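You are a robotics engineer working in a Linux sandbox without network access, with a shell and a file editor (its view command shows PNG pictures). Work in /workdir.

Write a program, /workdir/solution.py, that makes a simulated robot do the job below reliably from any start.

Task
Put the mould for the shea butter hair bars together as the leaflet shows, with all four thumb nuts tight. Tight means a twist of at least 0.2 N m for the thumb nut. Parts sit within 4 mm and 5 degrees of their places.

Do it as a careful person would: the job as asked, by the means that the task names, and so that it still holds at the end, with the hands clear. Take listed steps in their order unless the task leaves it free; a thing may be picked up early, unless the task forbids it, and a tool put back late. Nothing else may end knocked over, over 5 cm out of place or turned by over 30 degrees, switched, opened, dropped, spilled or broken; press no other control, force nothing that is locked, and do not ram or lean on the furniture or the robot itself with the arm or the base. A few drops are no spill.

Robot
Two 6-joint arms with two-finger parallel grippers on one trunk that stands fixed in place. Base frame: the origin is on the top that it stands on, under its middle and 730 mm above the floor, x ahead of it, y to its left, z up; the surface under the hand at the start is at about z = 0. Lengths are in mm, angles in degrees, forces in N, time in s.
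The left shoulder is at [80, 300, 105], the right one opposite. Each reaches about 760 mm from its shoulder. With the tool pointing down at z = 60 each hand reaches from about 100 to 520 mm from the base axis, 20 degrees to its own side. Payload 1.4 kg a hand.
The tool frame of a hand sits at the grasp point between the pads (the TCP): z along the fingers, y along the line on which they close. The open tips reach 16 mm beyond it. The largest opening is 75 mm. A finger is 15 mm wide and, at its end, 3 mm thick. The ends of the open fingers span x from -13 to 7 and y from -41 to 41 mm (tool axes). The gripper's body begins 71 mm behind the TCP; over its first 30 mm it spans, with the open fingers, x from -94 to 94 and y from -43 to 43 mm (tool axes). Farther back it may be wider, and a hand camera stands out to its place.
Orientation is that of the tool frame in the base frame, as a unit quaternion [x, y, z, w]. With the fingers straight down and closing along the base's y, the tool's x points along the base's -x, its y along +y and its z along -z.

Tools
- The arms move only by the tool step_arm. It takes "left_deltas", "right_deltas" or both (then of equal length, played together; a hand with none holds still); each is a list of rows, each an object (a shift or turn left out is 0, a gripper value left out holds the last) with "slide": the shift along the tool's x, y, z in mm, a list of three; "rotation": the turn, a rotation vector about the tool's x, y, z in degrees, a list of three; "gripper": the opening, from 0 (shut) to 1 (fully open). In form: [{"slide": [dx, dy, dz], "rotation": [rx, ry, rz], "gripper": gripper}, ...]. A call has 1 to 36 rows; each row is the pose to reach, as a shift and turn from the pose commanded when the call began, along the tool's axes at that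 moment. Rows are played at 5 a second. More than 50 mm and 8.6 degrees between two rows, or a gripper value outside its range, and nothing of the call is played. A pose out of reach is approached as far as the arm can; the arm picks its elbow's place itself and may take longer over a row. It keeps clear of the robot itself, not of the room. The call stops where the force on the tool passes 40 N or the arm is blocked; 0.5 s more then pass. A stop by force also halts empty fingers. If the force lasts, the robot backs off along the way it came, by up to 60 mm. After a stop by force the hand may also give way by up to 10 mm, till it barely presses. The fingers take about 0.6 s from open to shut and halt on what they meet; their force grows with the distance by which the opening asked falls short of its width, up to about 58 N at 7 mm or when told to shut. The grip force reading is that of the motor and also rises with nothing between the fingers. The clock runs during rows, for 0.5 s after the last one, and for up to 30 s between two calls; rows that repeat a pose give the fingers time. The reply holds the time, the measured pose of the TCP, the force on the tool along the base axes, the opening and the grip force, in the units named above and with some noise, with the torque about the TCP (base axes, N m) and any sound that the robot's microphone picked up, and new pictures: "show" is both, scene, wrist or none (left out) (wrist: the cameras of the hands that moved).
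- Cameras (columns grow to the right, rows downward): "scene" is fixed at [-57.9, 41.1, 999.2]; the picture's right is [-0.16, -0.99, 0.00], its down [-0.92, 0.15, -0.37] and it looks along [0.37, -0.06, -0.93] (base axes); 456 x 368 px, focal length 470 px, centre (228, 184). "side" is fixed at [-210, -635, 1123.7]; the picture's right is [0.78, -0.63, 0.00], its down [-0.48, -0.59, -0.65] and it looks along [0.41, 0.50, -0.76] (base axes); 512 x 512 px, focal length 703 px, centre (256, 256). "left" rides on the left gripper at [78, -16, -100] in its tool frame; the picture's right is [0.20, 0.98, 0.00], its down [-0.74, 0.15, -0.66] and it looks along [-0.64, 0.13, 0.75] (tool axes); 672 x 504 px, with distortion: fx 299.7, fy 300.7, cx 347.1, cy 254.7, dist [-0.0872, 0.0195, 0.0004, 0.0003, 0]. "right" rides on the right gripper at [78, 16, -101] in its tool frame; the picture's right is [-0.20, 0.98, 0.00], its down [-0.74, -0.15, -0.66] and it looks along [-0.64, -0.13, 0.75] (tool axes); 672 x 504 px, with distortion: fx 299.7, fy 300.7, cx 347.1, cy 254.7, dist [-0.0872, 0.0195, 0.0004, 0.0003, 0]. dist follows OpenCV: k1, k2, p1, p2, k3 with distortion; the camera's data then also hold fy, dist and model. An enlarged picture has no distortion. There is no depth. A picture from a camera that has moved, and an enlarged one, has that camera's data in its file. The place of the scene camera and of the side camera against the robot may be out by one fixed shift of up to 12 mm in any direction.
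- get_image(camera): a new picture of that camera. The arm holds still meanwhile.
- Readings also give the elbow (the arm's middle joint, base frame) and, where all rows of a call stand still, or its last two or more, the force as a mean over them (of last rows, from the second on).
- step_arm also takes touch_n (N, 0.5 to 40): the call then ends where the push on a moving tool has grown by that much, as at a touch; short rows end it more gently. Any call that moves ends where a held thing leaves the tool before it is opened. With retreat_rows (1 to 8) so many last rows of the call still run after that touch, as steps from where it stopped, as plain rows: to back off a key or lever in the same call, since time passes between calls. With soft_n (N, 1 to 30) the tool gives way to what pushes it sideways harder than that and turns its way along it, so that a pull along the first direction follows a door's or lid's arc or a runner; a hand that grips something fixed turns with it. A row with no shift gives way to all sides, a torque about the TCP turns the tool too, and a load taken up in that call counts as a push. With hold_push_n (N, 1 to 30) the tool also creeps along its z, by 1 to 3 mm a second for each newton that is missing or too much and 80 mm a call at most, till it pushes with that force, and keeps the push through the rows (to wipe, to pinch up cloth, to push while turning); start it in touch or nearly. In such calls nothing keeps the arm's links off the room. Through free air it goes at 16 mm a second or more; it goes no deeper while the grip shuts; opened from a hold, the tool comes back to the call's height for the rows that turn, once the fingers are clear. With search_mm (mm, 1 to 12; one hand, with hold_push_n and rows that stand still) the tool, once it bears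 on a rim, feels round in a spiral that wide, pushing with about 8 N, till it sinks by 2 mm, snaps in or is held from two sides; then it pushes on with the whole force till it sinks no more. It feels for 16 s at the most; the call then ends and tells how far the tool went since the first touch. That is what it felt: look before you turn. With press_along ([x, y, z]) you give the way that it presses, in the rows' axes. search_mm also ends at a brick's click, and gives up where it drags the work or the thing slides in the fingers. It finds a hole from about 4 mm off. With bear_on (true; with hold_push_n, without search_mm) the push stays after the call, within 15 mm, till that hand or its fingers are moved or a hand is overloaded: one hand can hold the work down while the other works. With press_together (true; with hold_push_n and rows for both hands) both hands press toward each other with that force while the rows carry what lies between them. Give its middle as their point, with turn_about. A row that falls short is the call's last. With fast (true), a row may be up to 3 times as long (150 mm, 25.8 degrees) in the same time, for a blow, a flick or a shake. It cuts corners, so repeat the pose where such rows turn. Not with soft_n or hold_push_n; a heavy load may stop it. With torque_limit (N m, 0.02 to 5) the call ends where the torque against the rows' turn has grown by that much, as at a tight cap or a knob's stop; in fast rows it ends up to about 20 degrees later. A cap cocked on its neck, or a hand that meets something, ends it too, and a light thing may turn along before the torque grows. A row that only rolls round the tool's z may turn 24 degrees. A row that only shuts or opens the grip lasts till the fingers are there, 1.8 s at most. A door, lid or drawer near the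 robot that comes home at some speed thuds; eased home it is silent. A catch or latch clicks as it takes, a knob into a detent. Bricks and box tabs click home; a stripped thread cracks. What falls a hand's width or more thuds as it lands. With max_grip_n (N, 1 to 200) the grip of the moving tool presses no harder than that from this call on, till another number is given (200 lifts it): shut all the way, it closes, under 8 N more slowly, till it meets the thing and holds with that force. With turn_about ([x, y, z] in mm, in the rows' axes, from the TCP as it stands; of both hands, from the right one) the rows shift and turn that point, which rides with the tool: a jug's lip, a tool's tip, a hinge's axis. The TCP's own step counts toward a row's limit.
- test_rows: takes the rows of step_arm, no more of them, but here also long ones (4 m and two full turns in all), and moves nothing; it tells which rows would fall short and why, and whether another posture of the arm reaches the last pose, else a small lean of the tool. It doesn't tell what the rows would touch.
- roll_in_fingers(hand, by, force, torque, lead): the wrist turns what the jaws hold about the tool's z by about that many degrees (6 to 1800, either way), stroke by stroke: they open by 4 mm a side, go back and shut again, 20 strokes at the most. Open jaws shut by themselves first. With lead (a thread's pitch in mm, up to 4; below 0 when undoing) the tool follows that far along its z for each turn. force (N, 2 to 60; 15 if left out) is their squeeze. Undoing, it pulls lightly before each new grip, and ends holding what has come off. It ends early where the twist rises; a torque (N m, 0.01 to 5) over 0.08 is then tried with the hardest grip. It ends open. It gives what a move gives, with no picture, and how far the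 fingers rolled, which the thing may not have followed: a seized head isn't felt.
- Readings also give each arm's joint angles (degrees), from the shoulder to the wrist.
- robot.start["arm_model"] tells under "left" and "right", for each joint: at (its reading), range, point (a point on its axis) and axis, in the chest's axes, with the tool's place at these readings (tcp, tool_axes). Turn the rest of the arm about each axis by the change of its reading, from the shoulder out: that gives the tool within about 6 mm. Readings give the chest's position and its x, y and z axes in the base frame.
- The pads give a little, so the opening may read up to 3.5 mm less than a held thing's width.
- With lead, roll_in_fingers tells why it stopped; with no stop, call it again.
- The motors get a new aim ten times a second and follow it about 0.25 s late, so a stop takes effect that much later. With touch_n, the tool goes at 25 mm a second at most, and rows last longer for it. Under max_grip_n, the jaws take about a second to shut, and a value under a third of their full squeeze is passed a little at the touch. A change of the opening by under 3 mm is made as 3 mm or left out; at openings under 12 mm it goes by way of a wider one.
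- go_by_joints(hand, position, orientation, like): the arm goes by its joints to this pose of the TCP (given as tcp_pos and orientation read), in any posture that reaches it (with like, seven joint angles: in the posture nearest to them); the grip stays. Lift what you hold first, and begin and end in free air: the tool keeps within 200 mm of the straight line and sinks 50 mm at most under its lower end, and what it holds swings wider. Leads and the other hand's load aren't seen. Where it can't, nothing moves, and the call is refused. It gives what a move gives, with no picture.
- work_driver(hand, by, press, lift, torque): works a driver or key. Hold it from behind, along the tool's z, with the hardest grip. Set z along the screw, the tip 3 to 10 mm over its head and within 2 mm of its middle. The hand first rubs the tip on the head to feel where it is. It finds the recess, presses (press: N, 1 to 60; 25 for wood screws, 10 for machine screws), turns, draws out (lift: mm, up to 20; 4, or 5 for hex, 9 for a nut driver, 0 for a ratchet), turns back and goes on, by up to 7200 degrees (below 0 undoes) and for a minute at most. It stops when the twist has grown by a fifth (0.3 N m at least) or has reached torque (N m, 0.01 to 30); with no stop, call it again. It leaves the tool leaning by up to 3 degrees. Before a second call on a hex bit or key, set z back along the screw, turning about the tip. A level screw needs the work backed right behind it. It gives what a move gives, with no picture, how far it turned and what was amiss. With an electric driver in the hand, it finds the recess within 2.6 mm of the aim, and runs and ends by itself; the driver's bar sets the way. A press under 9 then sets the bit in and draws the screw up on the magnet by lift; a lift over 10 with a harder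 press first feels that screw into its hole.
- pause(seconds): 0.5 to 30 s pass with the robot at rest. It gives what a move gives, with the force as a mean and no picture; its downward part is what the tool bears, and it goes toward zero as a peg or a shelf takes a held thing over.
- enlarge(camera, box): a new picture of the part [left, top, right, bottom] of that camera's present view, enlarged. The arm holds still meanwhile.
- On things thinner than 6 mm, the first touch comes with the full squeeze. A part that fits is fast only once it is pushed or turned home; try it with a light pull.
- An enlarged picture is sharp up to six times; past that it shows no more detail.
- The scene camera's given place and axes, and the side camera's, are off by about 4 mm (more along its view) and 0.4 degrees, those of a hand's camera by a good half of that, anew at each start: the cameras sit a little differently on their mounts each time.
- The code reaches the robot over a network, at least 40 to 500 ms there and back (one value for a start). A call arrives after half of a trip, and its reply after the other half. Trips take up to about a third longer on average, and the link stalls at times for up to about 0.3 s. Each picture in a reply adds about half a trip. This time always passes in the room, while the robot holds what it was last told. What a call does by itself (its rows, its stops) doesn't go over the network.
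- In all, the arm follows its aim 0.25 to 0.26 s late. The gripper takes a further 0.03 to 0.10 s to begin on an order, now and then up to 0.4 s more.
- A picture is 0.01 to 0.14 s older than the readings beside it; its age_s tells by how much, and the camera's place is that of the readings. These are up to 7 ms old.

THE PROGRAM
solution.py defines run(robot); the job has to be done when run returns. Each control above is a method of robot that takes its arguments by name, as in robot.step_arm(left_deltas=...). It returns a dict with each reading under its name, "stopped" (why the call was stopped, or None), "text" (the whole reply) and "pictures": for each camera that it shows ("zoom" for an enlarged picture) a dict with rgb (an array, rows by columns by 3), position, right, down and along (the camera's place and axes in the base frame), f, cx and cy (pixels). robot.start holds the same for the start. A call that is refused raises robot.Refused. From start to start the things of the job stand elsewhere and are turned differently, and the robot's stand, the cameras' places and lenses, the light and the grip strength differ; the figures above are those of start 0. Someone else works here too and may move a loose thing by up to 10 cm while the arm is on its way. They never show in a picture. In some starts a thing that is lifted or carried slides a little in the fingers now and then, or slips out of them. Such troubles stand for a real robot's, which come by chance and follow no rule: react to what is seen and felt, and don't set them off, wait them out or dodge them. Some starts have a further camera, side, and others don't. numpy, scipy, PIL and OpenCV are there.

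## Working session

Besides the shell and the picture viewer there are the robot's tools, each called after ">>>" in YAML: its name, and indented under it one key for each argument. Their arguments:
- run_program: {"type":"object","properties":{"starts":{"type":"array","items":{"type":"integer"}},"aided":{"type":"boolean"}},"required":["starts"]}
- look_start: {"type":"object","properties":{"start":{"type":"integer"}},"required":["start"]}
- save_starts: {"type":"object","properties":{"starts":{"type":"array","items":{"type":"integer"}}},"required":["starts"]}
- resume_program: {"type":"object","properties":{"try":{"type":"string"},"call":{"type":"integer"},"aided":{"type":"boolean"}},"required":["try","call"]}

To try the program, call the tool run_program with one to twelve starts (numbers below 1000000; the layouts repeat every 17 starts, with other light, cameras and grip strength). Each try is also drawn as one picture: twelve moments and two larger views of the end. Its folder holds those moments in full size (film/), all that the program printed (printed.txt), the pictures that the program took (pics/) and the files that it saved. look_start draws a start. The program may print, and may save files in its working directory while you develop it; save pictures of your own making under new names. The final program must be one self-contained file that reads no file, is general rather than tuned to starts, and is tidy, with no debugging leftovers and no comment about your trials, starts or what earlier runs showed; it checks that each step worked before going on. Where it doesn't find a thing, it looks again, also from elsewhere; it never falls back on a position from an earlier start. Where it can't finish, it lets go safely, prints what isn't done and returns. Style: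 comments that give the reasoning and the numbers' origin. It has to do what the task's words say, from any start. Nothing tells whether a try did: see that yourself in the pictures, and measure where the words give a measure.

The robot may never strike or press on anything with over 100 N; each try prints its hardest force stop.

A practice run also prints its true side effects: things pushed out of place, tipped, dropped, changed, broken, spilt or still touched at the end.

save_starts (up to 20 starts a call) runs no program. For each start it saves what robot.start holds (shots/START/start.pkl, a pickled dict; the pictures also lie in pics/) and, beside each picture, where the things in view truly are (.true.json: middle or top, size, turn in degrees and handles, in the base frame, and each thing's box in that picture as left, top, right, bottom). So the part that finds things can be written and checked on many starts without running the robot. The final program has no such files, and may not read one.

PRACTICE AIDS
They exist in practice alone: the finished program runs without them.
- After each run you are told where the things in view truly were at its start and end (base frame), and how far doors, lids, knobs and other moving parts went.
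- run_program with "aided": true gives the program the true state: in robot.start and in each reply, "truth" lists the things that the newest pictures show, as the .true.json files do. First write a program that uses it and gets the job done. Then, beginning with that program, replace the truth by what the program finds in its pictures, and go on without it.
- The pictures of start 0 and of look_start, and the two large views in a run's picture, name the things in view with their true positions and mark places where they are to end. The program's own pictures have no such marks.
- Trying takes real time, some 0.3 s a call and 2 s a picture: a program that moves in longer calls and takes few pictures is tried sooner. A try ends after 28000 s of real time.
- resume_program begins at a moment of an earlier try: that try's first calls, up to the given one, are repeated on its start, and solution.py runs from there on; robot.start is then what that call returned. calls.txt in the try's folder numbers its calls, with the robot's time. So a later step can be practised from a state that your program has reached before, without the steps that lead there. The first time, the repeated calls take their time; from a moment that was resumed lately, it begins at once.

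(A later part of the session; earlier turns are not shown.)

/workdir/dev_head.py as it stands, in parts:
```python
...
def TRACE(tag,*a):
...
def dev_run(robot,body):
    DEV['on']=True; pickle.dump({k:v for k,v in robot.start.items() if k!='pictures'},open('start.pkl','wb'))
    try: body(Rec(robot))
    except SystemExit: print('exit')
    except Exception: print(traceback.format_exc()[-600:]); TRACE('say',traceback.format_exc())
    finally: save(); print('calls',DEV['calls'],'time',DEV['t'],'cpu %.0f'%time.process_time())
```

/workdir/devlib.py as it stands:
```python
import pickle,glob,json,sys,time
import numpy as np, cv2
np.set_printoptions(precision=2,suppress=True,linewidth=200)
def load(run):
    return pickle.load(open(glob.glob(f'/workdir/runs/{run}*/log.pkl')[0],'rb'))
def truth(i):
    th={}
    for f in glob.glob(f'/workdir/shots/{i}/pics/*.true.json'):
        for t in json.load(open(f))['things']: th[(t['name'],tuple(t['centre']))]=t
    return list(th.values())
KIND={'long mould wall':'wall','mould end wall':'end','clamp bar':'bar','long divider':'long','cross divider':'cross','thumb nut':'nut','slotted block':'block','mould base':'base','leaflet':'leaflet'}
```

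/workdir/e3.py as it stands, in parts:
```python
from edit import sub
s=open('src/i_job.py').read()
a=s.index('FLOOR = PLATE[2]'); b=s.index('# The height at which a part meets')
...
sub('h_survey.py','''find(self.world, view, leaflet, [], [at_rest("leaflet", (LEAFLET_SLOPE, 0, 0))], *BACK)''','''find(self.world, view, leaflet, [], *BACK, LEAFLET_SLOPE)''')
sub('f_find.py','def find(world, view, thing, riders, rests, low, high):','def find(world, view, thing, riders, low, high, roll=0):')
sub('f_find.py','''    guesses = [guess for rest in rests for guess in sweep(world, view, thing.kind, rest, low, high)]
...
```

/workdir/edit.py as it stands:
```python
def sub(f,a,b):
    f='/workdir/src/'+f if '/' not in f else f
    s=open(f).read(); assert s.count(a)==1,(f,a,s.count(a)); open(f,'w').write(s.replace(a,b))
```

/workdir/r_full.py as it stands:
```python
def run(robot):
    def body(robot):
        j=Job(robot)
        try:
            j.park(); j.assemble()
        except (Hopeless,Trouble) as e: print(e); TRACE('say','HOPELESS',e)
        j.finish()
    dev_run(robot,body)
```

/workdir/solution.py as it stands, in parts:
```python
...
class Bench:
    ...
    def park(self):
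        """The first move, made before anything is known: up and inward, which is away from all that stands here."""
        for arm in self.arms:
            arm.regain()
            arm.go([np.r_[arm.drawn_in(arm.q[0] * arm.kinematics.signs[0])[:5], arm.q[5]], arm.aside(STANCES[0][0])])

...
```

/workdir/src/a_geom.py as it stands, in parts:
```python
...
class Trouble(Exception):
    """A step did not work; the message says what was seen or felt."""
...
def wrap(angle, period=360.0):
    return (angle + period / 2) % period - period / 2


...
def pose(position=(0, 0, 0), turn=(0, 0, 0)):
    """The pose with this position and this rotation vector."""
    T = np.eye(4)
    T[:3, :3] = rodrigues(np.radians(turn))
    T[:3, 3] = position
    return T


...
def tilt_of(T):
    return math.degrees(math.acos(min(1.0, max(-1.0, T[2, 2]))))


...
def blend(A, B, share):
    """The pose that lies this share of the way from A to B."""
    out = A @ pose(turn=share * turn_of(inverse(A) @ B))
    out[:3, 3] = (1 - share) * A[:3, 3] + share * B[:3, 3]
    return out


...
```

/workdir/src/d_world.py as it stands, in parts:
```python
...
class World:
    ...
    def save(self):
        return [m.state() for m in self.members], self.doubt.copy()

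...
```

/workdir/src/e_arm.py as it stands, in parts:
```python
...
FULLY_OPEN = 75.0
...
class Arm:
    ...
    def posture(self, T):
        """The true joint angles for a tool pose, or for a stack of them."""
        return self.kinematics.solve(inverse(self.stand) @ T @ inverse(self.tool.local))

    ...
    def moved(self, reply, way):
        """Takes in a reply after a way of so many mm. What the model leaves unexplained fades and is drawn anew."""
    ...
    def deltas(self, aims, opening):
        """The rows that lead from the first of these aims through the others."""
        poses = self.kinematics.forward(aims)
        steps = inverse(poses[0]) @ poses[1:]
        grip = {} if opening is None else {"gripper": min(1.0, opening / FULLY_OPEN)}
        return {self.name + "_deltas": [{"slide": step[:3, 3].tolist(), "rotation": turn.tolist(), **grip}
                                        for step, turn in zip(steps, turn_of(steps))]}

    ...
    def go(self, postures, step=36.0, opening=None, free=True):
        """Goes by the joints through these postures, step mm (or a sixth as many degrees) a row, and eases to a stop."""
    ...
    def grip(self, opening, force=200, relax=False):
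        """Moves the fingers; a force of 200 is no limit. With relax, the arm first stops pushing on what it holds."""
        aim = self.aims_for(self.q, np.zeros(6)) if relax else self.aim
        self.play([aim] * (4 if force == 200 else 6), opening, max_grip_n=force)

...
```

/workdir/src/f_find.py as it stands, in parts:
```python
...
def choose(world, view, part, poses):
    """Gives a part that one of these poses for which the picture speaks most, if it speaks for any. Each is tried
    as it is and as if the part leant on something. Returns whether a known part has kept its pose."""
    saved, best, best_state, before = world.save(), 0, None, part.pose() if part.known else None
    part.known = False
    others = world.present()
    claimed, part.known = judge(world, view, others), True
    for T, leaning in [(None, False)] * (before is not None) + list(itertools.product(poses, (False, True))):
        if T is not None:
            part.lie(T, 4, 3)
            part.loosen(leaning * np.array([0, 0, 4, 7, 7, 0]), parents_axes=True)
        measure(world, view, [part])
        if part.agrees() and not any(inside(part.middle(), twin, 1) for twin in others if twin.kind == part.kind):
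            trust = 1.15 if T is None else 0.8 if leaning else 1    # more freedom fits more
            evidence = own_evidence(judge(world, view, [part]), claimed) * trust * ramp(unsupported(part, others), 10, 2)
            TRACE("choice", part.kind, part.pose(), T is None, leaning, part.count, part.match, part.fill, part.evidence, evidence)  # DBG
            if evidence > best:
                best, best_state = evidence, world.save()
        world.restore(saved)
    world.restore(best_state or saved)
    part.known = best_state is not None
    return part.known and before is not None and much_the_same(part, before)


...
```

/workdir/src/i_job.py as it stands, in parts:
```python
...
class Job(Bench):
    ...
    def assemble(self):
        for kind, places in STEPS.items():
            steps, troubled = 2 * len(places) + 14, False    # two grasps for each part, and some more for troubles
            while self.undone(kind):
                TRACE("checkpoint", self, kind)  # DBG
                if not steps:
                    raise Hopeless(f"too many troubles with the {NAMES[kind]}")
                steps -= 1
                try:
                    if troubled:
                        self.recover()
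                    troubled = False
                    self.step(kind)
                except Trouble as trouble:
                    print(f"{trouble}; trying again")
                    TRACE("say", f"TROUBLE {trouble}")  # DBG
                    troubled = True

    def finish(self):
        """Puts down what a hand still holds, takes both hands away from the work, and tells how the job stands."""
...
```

```bash
cd /workdir; python3 - <<'E'
from edit import sub
sub('f_find.py','''    saved, best, best_state, before = world.save(), 0, None, part.pose() if part.known else None
    part.known = False''','''    saved, best, best_state = world.save(), 2, None    # chance edges in clutter mostly score under 2
    before, part.known = part.pose() if part.known else None, False''')
E
cat src/e_arm.py; cat src/a_geom.py
```

```text
# ----------------------------------------------------------------------------------------------
# One arm: where it truly is, the room that it takes, and how to move it in spite of its friction.
# ----------------------------------------------------------------------------------------------
FULLY_OPEN = 75.0
FINGER_TIP = 16.0
# A finger's cross-section, measured on pictures: tool z, least x, greatest x, thickness.
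FINGER = np.array([(16, -6.6, 7.3, 2.8), (-12, -28, 7.8, 7.2), (-26, -45, 8, 13), (-41, -66, 8.4, 19),
                   (-48, -96, 8.5, 22), (-70, -96, 10, 25)])


def finger_balls():
    """Balls (x, y, z, radius) that fill the finger at +y when the hand is shut, the corners of its heel first."""
    balls = [(-90, y, -54, 9) for y in (6, 19)]
    for z in (14.3, 10, 5, -1, -8, -17, -28, -42, -57):
        low, high, thick = [np.interp(-z, -FINGER[:, 0], FINGER[:, i]) for i in (1, 2, 3)]
        balls += [(x, thick / 2, z, thick / 2) for x in np.linspace(low + thick / 2, high - thick / 2, 4 + (z < -50))]
    return np.array(balls)


def finger_solids(side):
    """A finger for the hand's own camera, a little larger all round, so that its outline is not taken for a part's."""
    levels = [[(x, side * y, z + 1.5 * (z > 0)) for x in (low - 1.5, high + 1.5) for y in (-1, thick + 1.5)]
              for z, low, high, thick in FINGER]
    return stacked([hull_planes(sum(levels[first:last], [])) for first, last in ((0, 2), (1, 4), (4, 6))])


FINGER_BALLS, FINGER_SOLIDS = finger_balls(), {side: finger_solids(side) for side in (-1, 1)}
# The gripper's body from 71 mm behind the TCP, its camera's bracket, and the motor on the roll axis at x = -44.
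BODY_BALLS = np.array([(x, y, -91, 22) for x in (-72, -40, -8) for y in (-60, -20, 20, 60)]
                      + [(-87, y, -78, 9) for y in (-30, 0, 30)]
                      + [(35, 0, -115, 24), (-44, 0, -135, 45)], float)
CAMERA_BALL, LINK_BALLS = (80, 0, -107, 36), 13
CAMERA_RADIUS = 22.0
BODY_SOLID = box_planes((-94, -80, -140), (13, 80, -61))[None]


def hand_balls(opening):
    finger = FINGER_BALLS + (0, opening / 2, 0, 0)
    return np.vstack([finger, finger * (1, -1, 1, 1), BODY_BALLS])


# A joint's true angle is its reading plus four terms: an offset, a sag per 300 mm of lever arm, and a give and a
# play under the motor's pull. The fifth row is the shift and tilt of the arm's foot. The guesses and their spreads
# come from comparing the readings with the hand's pictures.
ARM_ERRORS = np.array([[0, 0.5, 0.2, 0, 0, 0], [0, 0.2, 0, 1.6, 1.1, 0], [-0.1, -0.03, -0.04, -0.1, -0.1, -0.03],
                       [-0.14, 0, 0, -0.03, -0.06, -0.03], [0, 0, -0.5, 0, -1, 0]])
ARM_SPREADS = np.array([[0.9, 0.7, 0.6, 1.9, 1.7, 2.5], [0, 0.4, 0.4, 1, 1, 0.3], [0.05, 0.02, 0.03, 0.05, 0.05, 0.04],
                        [0.07, 0.01, 0.01, 0.05, 0.06, 0.05], [4.5, 4.5, 2, 0.25, 0.45, 0]])
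UNEXPLAINED = np.array([0.8, 0.8, 0.8, 0.2, 0.2, 0.2])    # what those terms leave; it changes over some 150 mm
# A moving joint trails its aim by a friction band that widens with the load; apart from that it hangs off its aim
# by a bias. Per joint: band, band per 300 mm of lever arm, bias, bias per 300 mm. They are learnt as the arm moves.
TRAIL = np.array([[0.7, 0, 0, 0], [0.45, 1.05, 0, 0], [0.5, 0.7, 0, 0], [1.25, 0.3, 0, 0], [1.15, 0.3, 0, 0], [1.05, 0, 0, 0]])


class Arm:
    """A member of the filter like a frame: its slots hold the joints' errors, and the tool's frame rides on it."""

    def __init__(self, robot, world, name):
        self.robot, self.world, self.name = robot, world, name
        self.kinematics = Kinematics(robot.start["arm_model"][name], np.array(robot.start["chest position"]))
        self.errors, self.slots = ARM_ERRORS, world.enrol(self, ARM_SPREADS.ravel())
        self.foot = pose((*self.kinematics.base, 0))
        self.trail, self.trail_doubt = TRAIL.copy(), np.tile(np.diag([0.3, 0.3, 0.3, 0.3]) ** 2, (6, 1, 1))
        self.aim, self.aim_known = self.kinematics.zero, False
        self.held, self.least = None, 0.0    # the part in the fingers, and the least opening that it leaves them
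        self.note(robot.start)
        self.tool = Frame(world, self, np.eye(4), UNEXPLAINED)
        picture = robot.start["pictures"][name]
        self.camera = Frame(world, self.tool, inverse(self.read_pose) @ camera_pose(picture), [1.5, 1.5, 3, 0.16, 0.16, 0.16])
        self.first_view = View(picture, self.camera)
        outline = Thing(world, name)    # the open fingers in the first picture tell how the camera sits on its mount
        outline.put(self.tool, np.eye(4), np.zeros(6))
        measure(world, self.first_view, [outline])
        TRACE("say", f"mount {self.camera.local[:3, 3]} match {outline.match:.2f}")  # DBG
        self.post = self.aside()    # where it waits while the other arm works
        world.arms.append(self)

    # Where it is
    def note(self, reply):
        """Takes in the readings. The TCP's is finer (0.1 mm) than the joints' (0.04 degrees), so both are used."""
        self.reply, self.opening = reply, reply[self.name + "_width"]
        position = np.array(reply[self.name + "_tcp_pos"])
        turn = Rotation.from_quat(reply[self.name + "_orientation"]).as_rotvec(degrees=True)
        self.read_pose = pose(position, turn)
        q = np.array(reply[self.name + "_joint angles"])[Kinematics.REAL]
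        J = jacobian(self.kinematics.chain(q), position)[:3]
        miss = position - self.kinematics.forward(q)[:3, 3]
        self.reading = q + J.T @ np.linalg.solve(J @ J.T + (0.1 / 0.04) ** 2 * np.eye(3), miss)
        lead = np.clip(self.aim - self.reading, -5, 5)
        self.terms = np.array([np.ones(6), self.levers(q), lead, np.tanh(lead / 0.25)])
        self.correct(self.errors, np.zeros(self.errors.size))

    def levers(self, q):
        """The lever arm of the hand's weight about each joint, in units of 300 mm."""
        T, points, axes = self.kinematics.chain(q)
        weight = T[..., :3, :3] @ (-30, 0, -100) + T[..., :3, 3]
        return -cross(axes, weight[..., None, :] - points)[..., 2] / 300

    def state(self):
        return self.errors

    def correct(self, errors, by):
        self.errors = errors + by.reshape(errors.shape)
        self.q = self.reading + (self.errors[:4] * self.terms).sum(0)
        self.stand = self.foot @ pose(self.errors[4, :3], self.errors[4, 3:]) @ shifted(np.eye(4), -self.foot[:3, 3])
        self.links = self.chain(self.q)

    def chain(self, q):
        T, points, axes = self.kinematics.chain(q)
        return self.stand @ T, apply(self.stand, points), axes @ self.stand[:3, :3].T

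    def pose(self):
        return self.links[0]

    def motion(self):
        G = np.zeros((6, len(self.world.doubt)))
        J = jacobian(self.links, np.zeros(3)) * np.c_[[1, 1, 1] + [math.radians(1)] * 3]
        G[:, self.slots] = np.hstack([J * term for term in self.terms] + [own_motion(self.foot)])
        return G

    def posture(self, T):
        """The true joint angles for a tool pose, or for a stack of them."""
        return self.kinematics.solve(inverse(self.stand) @ T @ inverse(self.tool.local))

    def tool_at(self, q):
        return self.chain(q)[0] @ self.tool.local

    def as_read(self, q):
        return q - self.errors[0] - self.errors[1] * self.levers(q)

    def leeway(self, q):
        """Degrees to the nearest end of a joint's range; -99 out of reach. A nearly straight elbow counts as one."""
        q = self.as_read(q)
        low = np.maximum(self.kinematics.low, [-180, -180, 28, -180, 0, -180])
        return np.nan_to_num(np.minimum(q - low, self.kinematics.high - q).min(-1), nan=-99)

    def balls(self, q, opening, extra=np.zeros((0, 4))):
        """Centres and radii of balls that fill the hand, further balls in the tool's frame, and the arm's links."""
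        T, points, _ = self.chain(q)
        hand = np.vstack([hand_balls(opening), (*self.camera.local[:3, 3] - 7 * UP, CAMERA_RADIUS), extra])
        shares = np.array([0.25, 0.5, 0.75, 1])[:, None]
        links = [points[..., i:i + 1, :] * (1 - shares) + points[..., i + 1:i + 2, :] * shares for i in (1, 2, 3)]
        centres = np.concatenate([apply(T @ self.tool.local, hand[:, :3])] + links + [points[..., 5:, :]], -2)
        return centres, np.r_[hand[:, 3], np.full(LINK_BALLS, 48.0)]

    def hides(self, camera, points):
        eye = camera.pose()[:3, 3]
        rays = (points - eye) / np.linalg.norm(points - eye, axis=1)[:, None]
        if camera is not self.camera:
            centres, radii = self.balls(self.q, self.opening)
            along = rays @ (centres - eye).T
            return ((along > 0) & (along < np.linalg.norm(points - eye, axis=1)[:, None] + radii)
                    & (((centres - eye) ** 2).sum(1) - along ** 2 < (radii + 4) ** 2)).any(1)
        back = inverse(self.tool.pose())
        eye, far = apply(back, eye), apply(back, eye + 400 * rays)
        out = blocked(eye, far, BODY_SOLID)
        for side, solids in FINGER_SOLIDS.items():
            jaw = np.array([0, side * self.opening / 2, 0])
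            out |= blocked(eye - jaw, far - jaw, solids)
        return out

    def view(self, points=None):
        """A picture from the hand's camera; of these points (base frame), an enlarged one."""
        if points is None:
            return View(self.robot.get_image(camera=self.name)["pictures"][self.name], self.camera)
        whole = self.first_view
        pixels, size = whole.project(apply(inverse(self.camera.pose()), points)), np.array([whole.width, whole.height])
        half = np.clip(np.ptp(pixels, axis=0) / 2 + 8, size / 10, size / 2)    # no more than five times
        middle = np.clip((pixels.min(0) + pixels.max(0)) / 2, half, size - half)
        box = np.r_[middle - half, middle + half].round().astype(int).tolist()
        return View(self.robot.enlarge(camera=self.name, box=box)["pictures"]["zoom"], self.camera)

    # How it moves
    def moved(self, reply, way):
        """Takes in a reply after a way of so many mm. What the model leaves unexplained fades and is drawn anew."""
        for arm in self.world.arms:    # an arm at rest creeps by millimetres
            arm.note(reply)
        kept, slots = math.exp(-way / 150), self.tool.slots
        self.tool.local = blend(np.eye(4), self.tool.local, kept)
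        self.world.doubt[slots, :] *= kept
        self.world.doubt[:, slots] *= kept
        self.tool.loosen(UNEXPLAINED * math.sqrt(1.12 - kept ** 2))
        TRACE("move", self)  # DBG

    def regain(self):
        """Rows count from the commanded pose, which no reading tells. go_by_joints sets it to a known one."""
        if not self.aim_known:
            aim = self.within_range(self.reading)
            T = self.kinematics.forward(aim)
            reply = self.robot.go_by_joints(hand=self.name, position=T[:3, 3].tolist(),
                                            orientation=Rotation.from_matrix(T[:3, :3]).as_quat().tolist())
            self.aim, self.aim_known = aim, True
            self.moved(reply, 5)

    def within_range(self, aims):
        """The robot cuts an aim off about a degree before the end of a joint's range."""
        return np.clip(aims, self.kinematics.low + 1.4, self.kinematics.high - 1.4)

    def deltas(self, aims, opening):
        """The rows that lead from the first of these aims through the others."""
        poses = self.kinematics.forward(aims)
        steps = inverse(poses[0]) @ poses[1:]
        grip = {} if opening is None else {"gripper": min(1.0, opening / FULLY_OPEN)}
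        return {self.name + "_deltas": [{"slide": step[:3, 3].tolist(), "rotation": turn.tolist(), **grip}
                                        for step, turn in zip(steps, turn_of(steps))]}

    def allowed(self, postures, opening):
        """Whether the robot would go through these postures; it keeps a wide berth of its own body."""
        self.regain()
        high = self.drawn_in(postures[0][0] * self.kinematics.signs[0], 300, 250)
        aims = np.vstack([np.linspace(self.aim, high, 8), np.linspace(high, self.as_read(postures[0]), 6)[1:-1],
                          self.as_read(np.array(postures))])
        try:
            text = self.robot.test_rows(**self.deltas(self.within_range(aims), opening))["text"]
        except self.robot.Refused:
            return True
        return "short" not in text or "other arm" in text    # the true way there keeps clear of the other arm

    def play(self, aims, opening=None, **options):
        """Sends the motors through these aims, a row each, with rows put between where a step would be refused."""
        rows, stride = [self.aim], 3 if options.get("fast") else 1
        for aim in self.within_range(np.array(aims)):
            distance, angle = gap(self.kinematics.forward(rows[-1]), self.kinematics.forward(aim))
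            rows += list(np.linspace(rows[-1], aim, 2 + int(max(distance / 47, angle / 8.1) / stride))[1:])
        for first in range(1, len(rows), 36):
            part = np.array(rows[first - 1:first + 36])
            reply = self.robot.step_arm(**self.deltas(part, opening), **options)
            distance, angle = gap(*self.kinematics.forward(part[[0, -1]]))
            self.aim = part[-1]
            if reply["stopped"] or "short" in reply["text"]:
                self.interrupted(reply, distance + 2 * angle)
                raise Stopped(f"the {self.name} arm stopped: {reply['stopped'] or 'it fell short'}")
            self.moved(reply, distance + 2 * angle)

    def interrupted(self, reply, way):
        """After a call that ended by itself, the aim is about where the arm is."""
        self.aim, self.aim_known = np.array(reply[self.name + "_joint angles"])[Kinematics.REAL], False
        self.moved(reply, way)

    def trail_terms(self, q, senses):
        levers = self.levers(q)
        return np.stack([senses, senses * np.abs(levers), np.ones_like(levers), levers], -1)

    def aims_for(self, q, senses):
        """The aims at which the joints, moving in these senses (0: at rest), come to be at q."""
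        return self.as_read(q) + (self.trail_terms(q, senses) * self.trail).sum(-1)

    def follow(self, path, opening=None, free=True, **options):
        """Goes through these postures, a row each. Every moving joint is aimed ahead by its friction band; at the
        end the aims go back to the middle of the bands, where friction holds the joints still."""
        path = np.vstack([self.q, path])
        steps = np.diff(path, axis=0)
        senses = np.sign(steps) * (np.abs(steps) > 0.02 * np.abs(steps).max(1)[:, None]) * (np.abs(steps).sum(0) > 0.12)
        aims = self.aims_for(path[1:], senses)
        self.play([self.aims_for(path[0], 0.8 * senses[0]), *aims, aims[-1], self.aims_for(path[-1], np.zeros(6))],
                  opening, **options)
        last_run = (steps * np.cumprod((senses == senses[-1])[::-1], axis=0)[::-1]).sum(0)
        TRACE("follow", self, path[-1], senses[-1], last_run)  # DBG
        if free:
            self.learn(path[-1], senses[-1], (np.abs(last_run) > 0.8) & (senses[-1] != 0))

    def learn(self, goal, senses, moved):
        """Corrects the bands and biases of the joints that moved by how far from their goal they stopped."""
        terms, misses, aims = self.trail_terms(goal, senses), goal - self.q, self.aims_for(goal, senses)
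        for j in np.flatnonzero(moved & (np.abs(misses) < 1.5) & (self.within_range(aims) == aims)):
            doubt = self.trail_doubt[j] + 0.05 ** 2 * np.eye(4)
            gain = doubt @ terms[j] / (terms[j] @ doubt @ terms[j] + 0.15 ** 2)    # joints stop 0.15 degrees apart
            self.trail[j] += gain * misses[j]
            self.trail_doubt[j] = doubt - np.outer(gain, terms[j] @ doubt)

    def go(self, postures, step=36.0, opening=None, free=True):
        """Goes by the joints through these postures, step mm (or a sixth as many degrees) a row, and eases to a stop."""
        path = [self.q]
        for i, q in enumerate(postures):
            distance, angle = gap(self.tool_at(path[-1]), self.tool_at(q))
            rows = max(distance, 5 * angle, 6 * np.abs(q - path[-1]).max()) / step
            shares = np.linspace(0, 1, 2 + int(rows))[1:]
            if i == len(postures) - 1:
                shares = np.r_[shares[:-1], 1 - np.array([0.45, 0.15, 0]) * shares[0]]
            path += list(path[-1] + shares[:, None] * (q - path[-1]))
        self.follow(path[1:], opening, free)

    def straight(self, T, step=12.0, opening=None, free=True):
        start = self.tool.pose()
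        shares = np.linspace(0, 1, 2 + int(gap(start, T)[0] / step))[1:]
        postures = self.posture(np.array([blend(start, T, share) for share in shares]))
        if np.isnan(postures).any():
            raise Trouble(f"out of the {self.name} arm's reach")
        self.go(postures, 1.05 * step, opening, free)

    def nudge(self, by):
        """Turns joints by a fraction of a degree. They would stick and then jump, so they are swung to and fro
        about the goal, less each time; that leaves them within about 0.15 degrees of it."""
        q, senses = self.q + by, np.sign(by)
        swings = np.repeat([1.45, -1.28, 1.14, -1.0, 0.85], 2)
        self.play([self.aims_for(q, swing * senses) for swing in (*swings, 0)])
        TRACE("say", f"nudge {by[3:].round(2).tolist()} left {(q - self.q).round(2).tolist()} trail {self.trail[3:].round(2).tolist()}")  # DBG
        self.learn(q, np.zeros(6), senses != 0)

    def grip(self, opening, force=200, relax=False):
        """Moves the fingers; a force of 200 is no limit. With relax, the arm first stops pushing on what it holds."""
        aim = self.aims_for(self.q, np.zeros(6)) if relax else self.aim
        self.play([aim] * (4 if force == 200 else 6), opening, max_grip_n=force)

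    def drawn_in(self, bearing, radius=240.0, height=190.0):
        """A posture with the hand close to the arm's base and high enough to carry any part over all others."""
        turned = flat_pose(*self.kinematics.base, 0, bearing)
        return self.kinematics.solve(turned @ pose((radius, 0, height), (0, 162, 0)))

    def aside(self, bearing=95.0, *place):
        """Drawn in and turned by so much toward the arm's own side."""
        return self.drawn_in(bearing * np.sign(self.kinematics.base[1]), *place)


def camera_pose(picture):
    return pose(picture["position"], turn_of(np.c_[picture["right"], picture["down"], picture["along"]]))
import contextlib
import itertools
import math
import numpy as np
import cv2
from scipy.linalg import block_diag
from scipy.spatial import ConvexHull
from scipy.spatial.distance import cdist
from scipy.spatial.transform import Rotation

# ----------------------------------------------------------------------------------------------
# Poses are 4 x 4 matrices; lengths are in mm and angles in degrees unless a name says radians.
# ----------------------------------------------------------------------------------------------
UP = np.array([0.0, 0.0, 1.0])


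class Trouble(Exception):
    """A step did not work; the message says what was seen or felt."""


class Hopeless(Exception):
    """Trying again would not help."""


class Stopped(Trouble):
    """The robot ended a move before its last row."""


def unit(v):
    v = np.asarray(v, float)
    return v / np.linalg.norm(v)


def wrap(angle, period=360.0):
    return (angle + period / 2) % period - period / 2


def rodrigues(rotvec_rad):
    return cv2.Rodrigues(np.asarray(rotvec_rad, float).reshape(3, 1))[0]


def pose(position=(0, 0, 0), turn=(0, 0, 0)):
    """The pose with this position and this rotation vector."""
    T = np.eye(4)
    T[:3, :3] = rodrigues(np.radians(turn))
    T[:3, 3] = position
    return T


def flat_pose(x, y, z, yaw):
    return pose((x, y, z), (0, 0, yaw))


inverse = np.linalg.inv


def apply(T, points):
    """The points moved by one pose, or by each of a stack of poses."""
    shift = T[:3, 3] if T.ndim == 2 else T[..., None, :3, 3]
    return np.asarray(points, float) @ np.swapaxes(T[..., :3, :3], -1, -2) + shift


def turn_of(T):
    """The rotation vector of a pose or of a rotation matrix."""
    return Rotation.from_matrix(T[..., :3, :3]).as_rotvec(degrees=True)


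def yaw_of(T):
    return math.degrees(math.atan2(T[1, 0], T[0, 0]))


def tilt_of(T):
    return math.degrees(math.acos(min(1.0, max(-1.0, T[2, 2]))))


def shifted(T, by):
    out = T.copy()
    out[..., :3, 3] += by
    return out


def blend(A, B, share):
    """The pose that lies this share of the way from A to B."""
    out = A @ pose(turn=share * turn_of(inverse(A) @ B))
    out[:3, 3] = (1 - share) * A[:3, 3] + share * B[:3, 3]
    return out


def gap(A, B):
    """Distance and angle between two poses."""
    return np.linalg.norm(A[:3, 3] - B[:3, 3]), np.linalg.norm(turn_of(inverse(A) @ B))


def ramp(value, off, on):
    """0 at off and beyond, 1 at on and beyond."""
    return np.clip((value - off) / (on - off), 0, 1)


def cross(a, b):
    """np.cross without its overhead."""
    return np.stack([a[..., 1] * b[..., 2] - a[..., 2] * b[..., 1],
                     a[..., 2] * b[..., 0] - a[..., 0] * b[..., 2],
                     a[..., 0] * b[..., 1] - a[..., 1] * b[..., 0]], -1)


def skew(v):
    return np.array([[0, -v[2], v[1]], [v[2], 0, -v[0]], [-v[1], v[0], 0]])


def jacobian(chain, point):
    """How a point that rides with the tool shifts (mm) and turns (degrees) per degree of each joint."""
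    _, points, axes = chain
    return np.vstack([math.radians(1) * cross(axes, point - points).T, axes.T])


class Kinematics:
    """One arm as robot.start["arm_model"] describes it: a turning base, three joints that bend in its
    upright plane, one that swings the hand sideways and one that rolls it. Takes stacks of postures too."""
    REAL = [0, 1, 3, 4, 5, 6]                     # the third reading belongs to no joint
    SQUARE = np.array([0, 0, 90, 0, 90, 0.0])     # the upper arm upright, the hand level and straight ahead

    def __init__(self, model, chest):
        self.zero = np.array(model["at"])[self.REAL]
        self.low, self.high = np.array(model["range"])[self.REAL].T
        self.points = np.array(model["point"])[self.REAL] + chest
        self.axes = np.array([unit(model["axis"][i]) for i in self.REAL])
        self.skews = np.array([skew(a) for a in self.axes])
        self.tool = pose(np.array(model["tcp"]) + chest, turn_of(np.array(model["tool_axes"]).T))
        self.base = self.points[0, :2]
        tool, points, axes = self.chain(self.SQUARE)
        self.signs = np.round(axes[range(6), [2, 1, 1, 1, 2, 0]])
        wrist = np.array([points[4, 0], self.base[1], points[5, 2]])    # where the last two axes cross
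        self.wrist, self.level = apply(inverse(tool), wrist), tool[:3, :3]
        in_plane = [complex(p[0] - self.base[0], p[2]) for p in (*points[1:4], wrist)]
        self.shoulder, (self.upper, self.fore, self.palm) = in_plane[0], np.diff(in_plane)

    def chain(self, q):
        """The tool's pose, a point on each joint's axis, and those axes."""
        a = np.radians(q - self.zero)[..., None, None]
        turns = np.eye(3) + np.sin(a) * self.skews + (1 - np.cos(a)) * (self.skews @ self.skews)
        links = np.zeros(turns.shape[:-2] + (4, 4))
        links[..., :3, :3], links[..., 3, 3] = turns, 1
        links[..., :3, 3] = self.points - (turns @ self.points[..., None])[..., 0]
        for i in range(1, 6):
            links[..., i, :, :] = links[..., i - 1, :, :] @ links[..., i, :, :]
        turns = links[..., :3, :3]
        return (links[..., 5, :, :] @ self.tool, (turns @ self.points[..., None])[..., 0] + links[..., :3, 3],
                (turns @ self.axes[..., None])[..., 0])

    def forward(self, q):
        return self.chain(q)[0]

    def solve(self, T):
        """The elbow-up posture for a tool pose, whatever the joints' ranges; NaN where it is out of reach."""
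        wrist = T[..., :3, :3] @ self.wrist + T[..., :3, 3]
        out = wrist[..., 0] - self.base[0] + 1j * (wrist[..., 1] - self.base[1])
        R = T[..., :3, :3] @ self.level.T
        flat = (R[..., 0, :] + 1j * R[..., 1, :]) * np.exp(-1j * np.angle(out))[..., None]
        # With the base's turn taken out, R is a pitch about y, a swing about z and a roll about x.
        pitch = np.arctan2(-R[..., 2, 0], flat.real[..., 0])
        swing = np.arcsin(np.clip(flat.imag[..., 0], -1, 1))
        roll = np.arctan2(-flat.imag[..., 2], flat.imag[..., 1])
        span = abs(out) + 1j * wrist[..., 2] - self.palm * np.exp(-1j * pitch) - self.shoulder
        a, b = abs(self.upper), abs(self.fore)
        cosine = (abs(span) ** 2 - a * a - b * b) / (2 * a * b)
        bend = np.arccos(np.where(abs(cosine) <= 1, cosine, np.nan))
        shoulder = np.angle(self.upper / span) - np.arctan2(b * np.sin(bend), a + b * np.cos(bend))
        elbow = bend - np.angle(self.upper / self.fore)
        turns = np.stack([np.angle(out), shoulder, elbow, pitch - shoulder - elbow, swing, roll], -1)
        return self.SQUARE + self.signs * np.degrees(turns)
```

```bash
cd /workdir; python3 - <<'E'
from edit import sub
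sub('a_geom.py','''def wrap(angle, period=360.0):
    return (angle + period / 2) % period - period / 2


''','')
sub('a_geom.py','''def tilt_of(T):
    return math.degrees(math.acos(min(1.0, max(-1.0, T[2, 2]))))


''','')
sub('e_arm.py','''            reply = self.robot.go_by_joints(hand=self.name, position=T[:3, 3].tolist(),
                                            orientation=Rotation.from_matrix(T[:3, :3]).as_quat().tolist())
            self.aim, self.aim_known = aim, True
            self.moved(reply, 5)
''','''            with contextlib.suppress(self.robot.Refused):    # then the reading has to do for the aim until next time
                reply = self.robot.go_by_joints(hand=self.name, position=T[:3, 3].tolist(),
                                                orientation=Rotation.from_matrix(T[:3, :3]).as_quat().tolist())
                self.aim, self.aim_known = aim, True
                self.moved(reply, 5)
''')
sub('e_arm.py','''            reply = self.robot.step_arm(**self.deltas(part, opening), **options)
''','''            try:
                reply = self.robot.step_arm(**self.deltas(part, opening), **options)
            except self.robot.Refused as refusal:
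                raise Trouble(f"a move of the {self.name} arm was refused: {refusal}") from refusal
''')
sub('e_arm.py','''        path = [self.q]
        for i, q in enumerate(postures):
''','''        if np.isnan(postures).any():
            raise Trouble(f"out of the {self.name} arm's reach")
        path = [self.q]
        for i, q in enumerate(postures):
''')
sub('e_arm.py','''        postures = self.posture(np.array([blend(start, T, share) for share in shares]))
        if np.isnan(postures).any():
            raise Trouble(f"out of the {self.name} arm's reach")
        self.go(postures, 1.05 * step, opening, free)
''','''        self.go(self.posture(np.array([blend(start, T, share) for share in shares])), 1.05 * step, opening, free)
''')
sub('i_job.py','''                except Trouble as trouble:
                    print(f"{trouble}; trying again")
                    TRACE("say", f"TROUBLE {trouble}")  # DBG
''','''                except (Trouble, ValueError) as trouble:    # a posture out of reach is NaN, which may end in the latter
                    print(f"{trouble}; trying again")
                    TRACE("say", f"TROUBLE {trouble}", "" if isinstance(trouble, Trouble) else traceback.format_exc())  # DBG
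''')
sub('i_job.py','''            except Trouble as trouble:
                print(trouble)
                if arm.held:
                    arm.grip(FULLY_OPEN / 2)
                    arm.held = None
''','''            except (Trouble, ValueError) as trouble:
                print(trouble)
                if arm.held:
                    with contextlib.suppress(Trouble):
                        arm.grip(FULLY_OPEN / 2)
                    arm.held = None
''')
open('src/j_run.py','w').write('''

def run(robot):
    job = Job(robot)
    try:
        job.park()
        job.assemble()
    except (Trouble, Hopeless) as reason:
        print(reason)
        TRACE("say", "HOPELESS", reason)  # DBG
    job.finish()
''')
open('r_full.py','w').write('''real_run=run
def run(robot): dev_run(robot,real_run)
''')
E
./build.sh r_full.py; grep -n "limit" dev_head.py | cut -c1-150; python3 names.py solution.py; grep -n "wrap(\|tilt_of" src/*.py dev_head.py; cat t19.py | head -30
```

```text
built 2601
2:LOG=[]; DEV={'calls':0,'t':0,'f':None,'on':False,'replies':[],'t0':time.time(),'limit':6300}
9:            if time.time()-DEV['t0']>DEV['limit']: print('WALL LIMIT'); raise SystemExit
unused globals ['os', 'sys', 'io', 'restore_job', 'finger_solids', 'Grasps']
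unused methods ['persistent_id', 'persistent_load']
unread attrs []
import sys
src=open('t17.py').read().replace("out.append('!!!%s: %s'%(kind,e));","out.append('!!!%s: %s'%(kind,e)); DBGWAY(e);")
def DBGWAY(e):
    import traceback
    tb=e.__traceback__
    print([f.name for f in traceback.extract_tb(tb)])
    while tb.tb_next: tb=tb.tb_next
    v=tb.tb_frame.f_locals
    if 'ends' in v:
        R=v['self']; print('ends',v['ends'],'clear',np.array(R.clearance(v['ends'],v['opening'])),'wanted',v['wanted'],R.arm.tool_at(v['ends'])[:,:3,3], 'other',[a.tool.pose()[:3,3] for a in R.arm.world.arms if a is not R.arm])
        for vias in v['ways'][:5]:
            path=np.array([v['ends'][0],*vias,v['ends'][1]]); s=np.vstack([np.linspace(a,b,2+int(np.abs(b-a).max()/2)) for a,b in zip(path,path[1:])]); c=np.array(R.clearance(s,v['opening'])); print(c.min(1),c.argmin(1),len(s))
exec(src)
```

```bash
cd /workdir; ls runs | grep 016; timeout 300 python3 replay.py runs/$(ls runs | grep 016 | head -1) 60; cat /tmp/rp/log.txt | cut -c1-160 | grep -v "  view" | head -30; df -h /workdir | tail -1; free -m
```

```text
016_start102
016_start104
016_start105
016_start106
016_start109
016_start111
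016_start115
016_start116
016_start118
calls 60 time 137.8 cpu 27
diverged (60, 'step_arm')
   0    0.0 mount [ 76.  -15.2 -94.9] match 1.00
   0    0.0 mount [  80.3   15.7 -100.1] match 0.99
   4   18.2 CHECKPOINT wall ['188464', '132888'] 0
  10   24.9 plan wall left cost 1.3 spot 0 margin 6 grasp [ 4.7 -0.  42. ] [-0.2  0.  -1. ]
  18   61.2 near [-2.3 -0.3  0.5] [-0.  -0.6 -0.1]
  20   65.4 at grasp [ 0.4  1.2 -1. ] [ 0.2 -0.3  0.4]
  25   78.0 in hand 0.4 mm 0.3 deg, match 0.99
  26   78.0 line up [ 0.1 -1.3 -0. ] [-3.8 -2.5 -0.2] height 28.1 worst 1.70 leeway 14.8
  28   81.9 in hand 0.1 mm 0.0 deg, match 0.99
  29   81.9 line up [ 0.  -2.6 -0. ] [-0.6 -0.2 -0.2] height 4.2 worst 2.93 leeway 14.7
  30   86.3 nudge [-0.44, -0.37, -0.11] left [0.11, -0.07, 0.08, 0.08, -0.06, -0.13] trail [[1.33, 0.31, 0.04, -0.0], [1.38, 0.3, 0.14, 0.0], [1.02, -0.0, 0.16,
  31   86.3 in hand 0.1 mm 0.0 deg, match 1.00
  32   86.3 line up [-0.4  0.7 -0. ] [ 0.1 -0.2 -0.2] height 4.2 worst 1.17 leeway 14.7
  33   90.7 nudge [0.18, -0.04, -0.16] left [-0.16, 0.06, 0.02, -0.49, -0.15, -0.3] trail [[1.34, 0.31, 0.07, -0.0], [1.38, 0.3, 0.11, -0.0], [1.03, 0.0, 0.11, 
  34   90.7 in hand 0.1 mm 0.0 deg, match 0.99
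  35   90.7 line up [ 1.  -2.1 -0. ] [-0.5 -0.4 -0.3] height 4.4 worst 2.90 leeway 14.6
  36   95.2 nudge [-0.45, -0.1, -0.25] left [0.04, 0.03, 0.0, -0.18, -0.11, 0.09] trail [[1.3, 0.32, -0.08, -0.01], [1.38, 0.3, 0.06, -0.0], [1.03, 0.0, 0.02, 0
  37   95.2 in hand 0.1 mm 0.0 deg, match 1.00
  38   95.2 line up [ 0.1 -0.9 -0. ] [-0.3 -0.2  0.1] height 4.4 worst 1.06 leeway 14.7
  39   99.7 nudge [-0.18, -0.08, 0.07] left [0.17, 0.02, -0.02, -0.01, 0.17, 0.07] trail [[1.29, 0.32, -0.13, -0.01], [1.39, 0.3, 0.03, -0.0], [1.03, 0.0, 0.04,
  40   99.7 in hand 0.1 mm 0.0 deg, match 1.00
  41   99.7 line up [-0. -0. -0.] [-0.1 -0.3  0.1] height 4.6 worst 0.15 leeway 14.8
  43  103.6 in hand 0.1 mm 0.1 deg, match 1.00
  44  103.6 dipped -6.1 [ 0.6  0.4 58. ]
  46  110.4 in hand 0.1 mm 0.0 deg, match 1.00
  47  110.4 lowered [0.8 0.6 0.4] 0.6
  51  116.2 placed [0.6 0.3 0.2] [-0.4 -0.  -0.1] match 1.00
  51  116.2 CHECKPOINT wall ['296820', '242908'] 16
  51  116.2 plan wall left cost 3.2 spot 0 margin 6 grasp [-7.4  0.  42.5] [ 0.3  0.  -0.9]
  57  131.2 near [-0.4  0.4  1. ] [-0.2 -0.   0.2]
/dev/vda        252G   13G   69G  15% /
               total        used        free      shared  buff/cache   available
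Mem:            3984         381        3037          13         813        3603
Swap:              0           0           0
```

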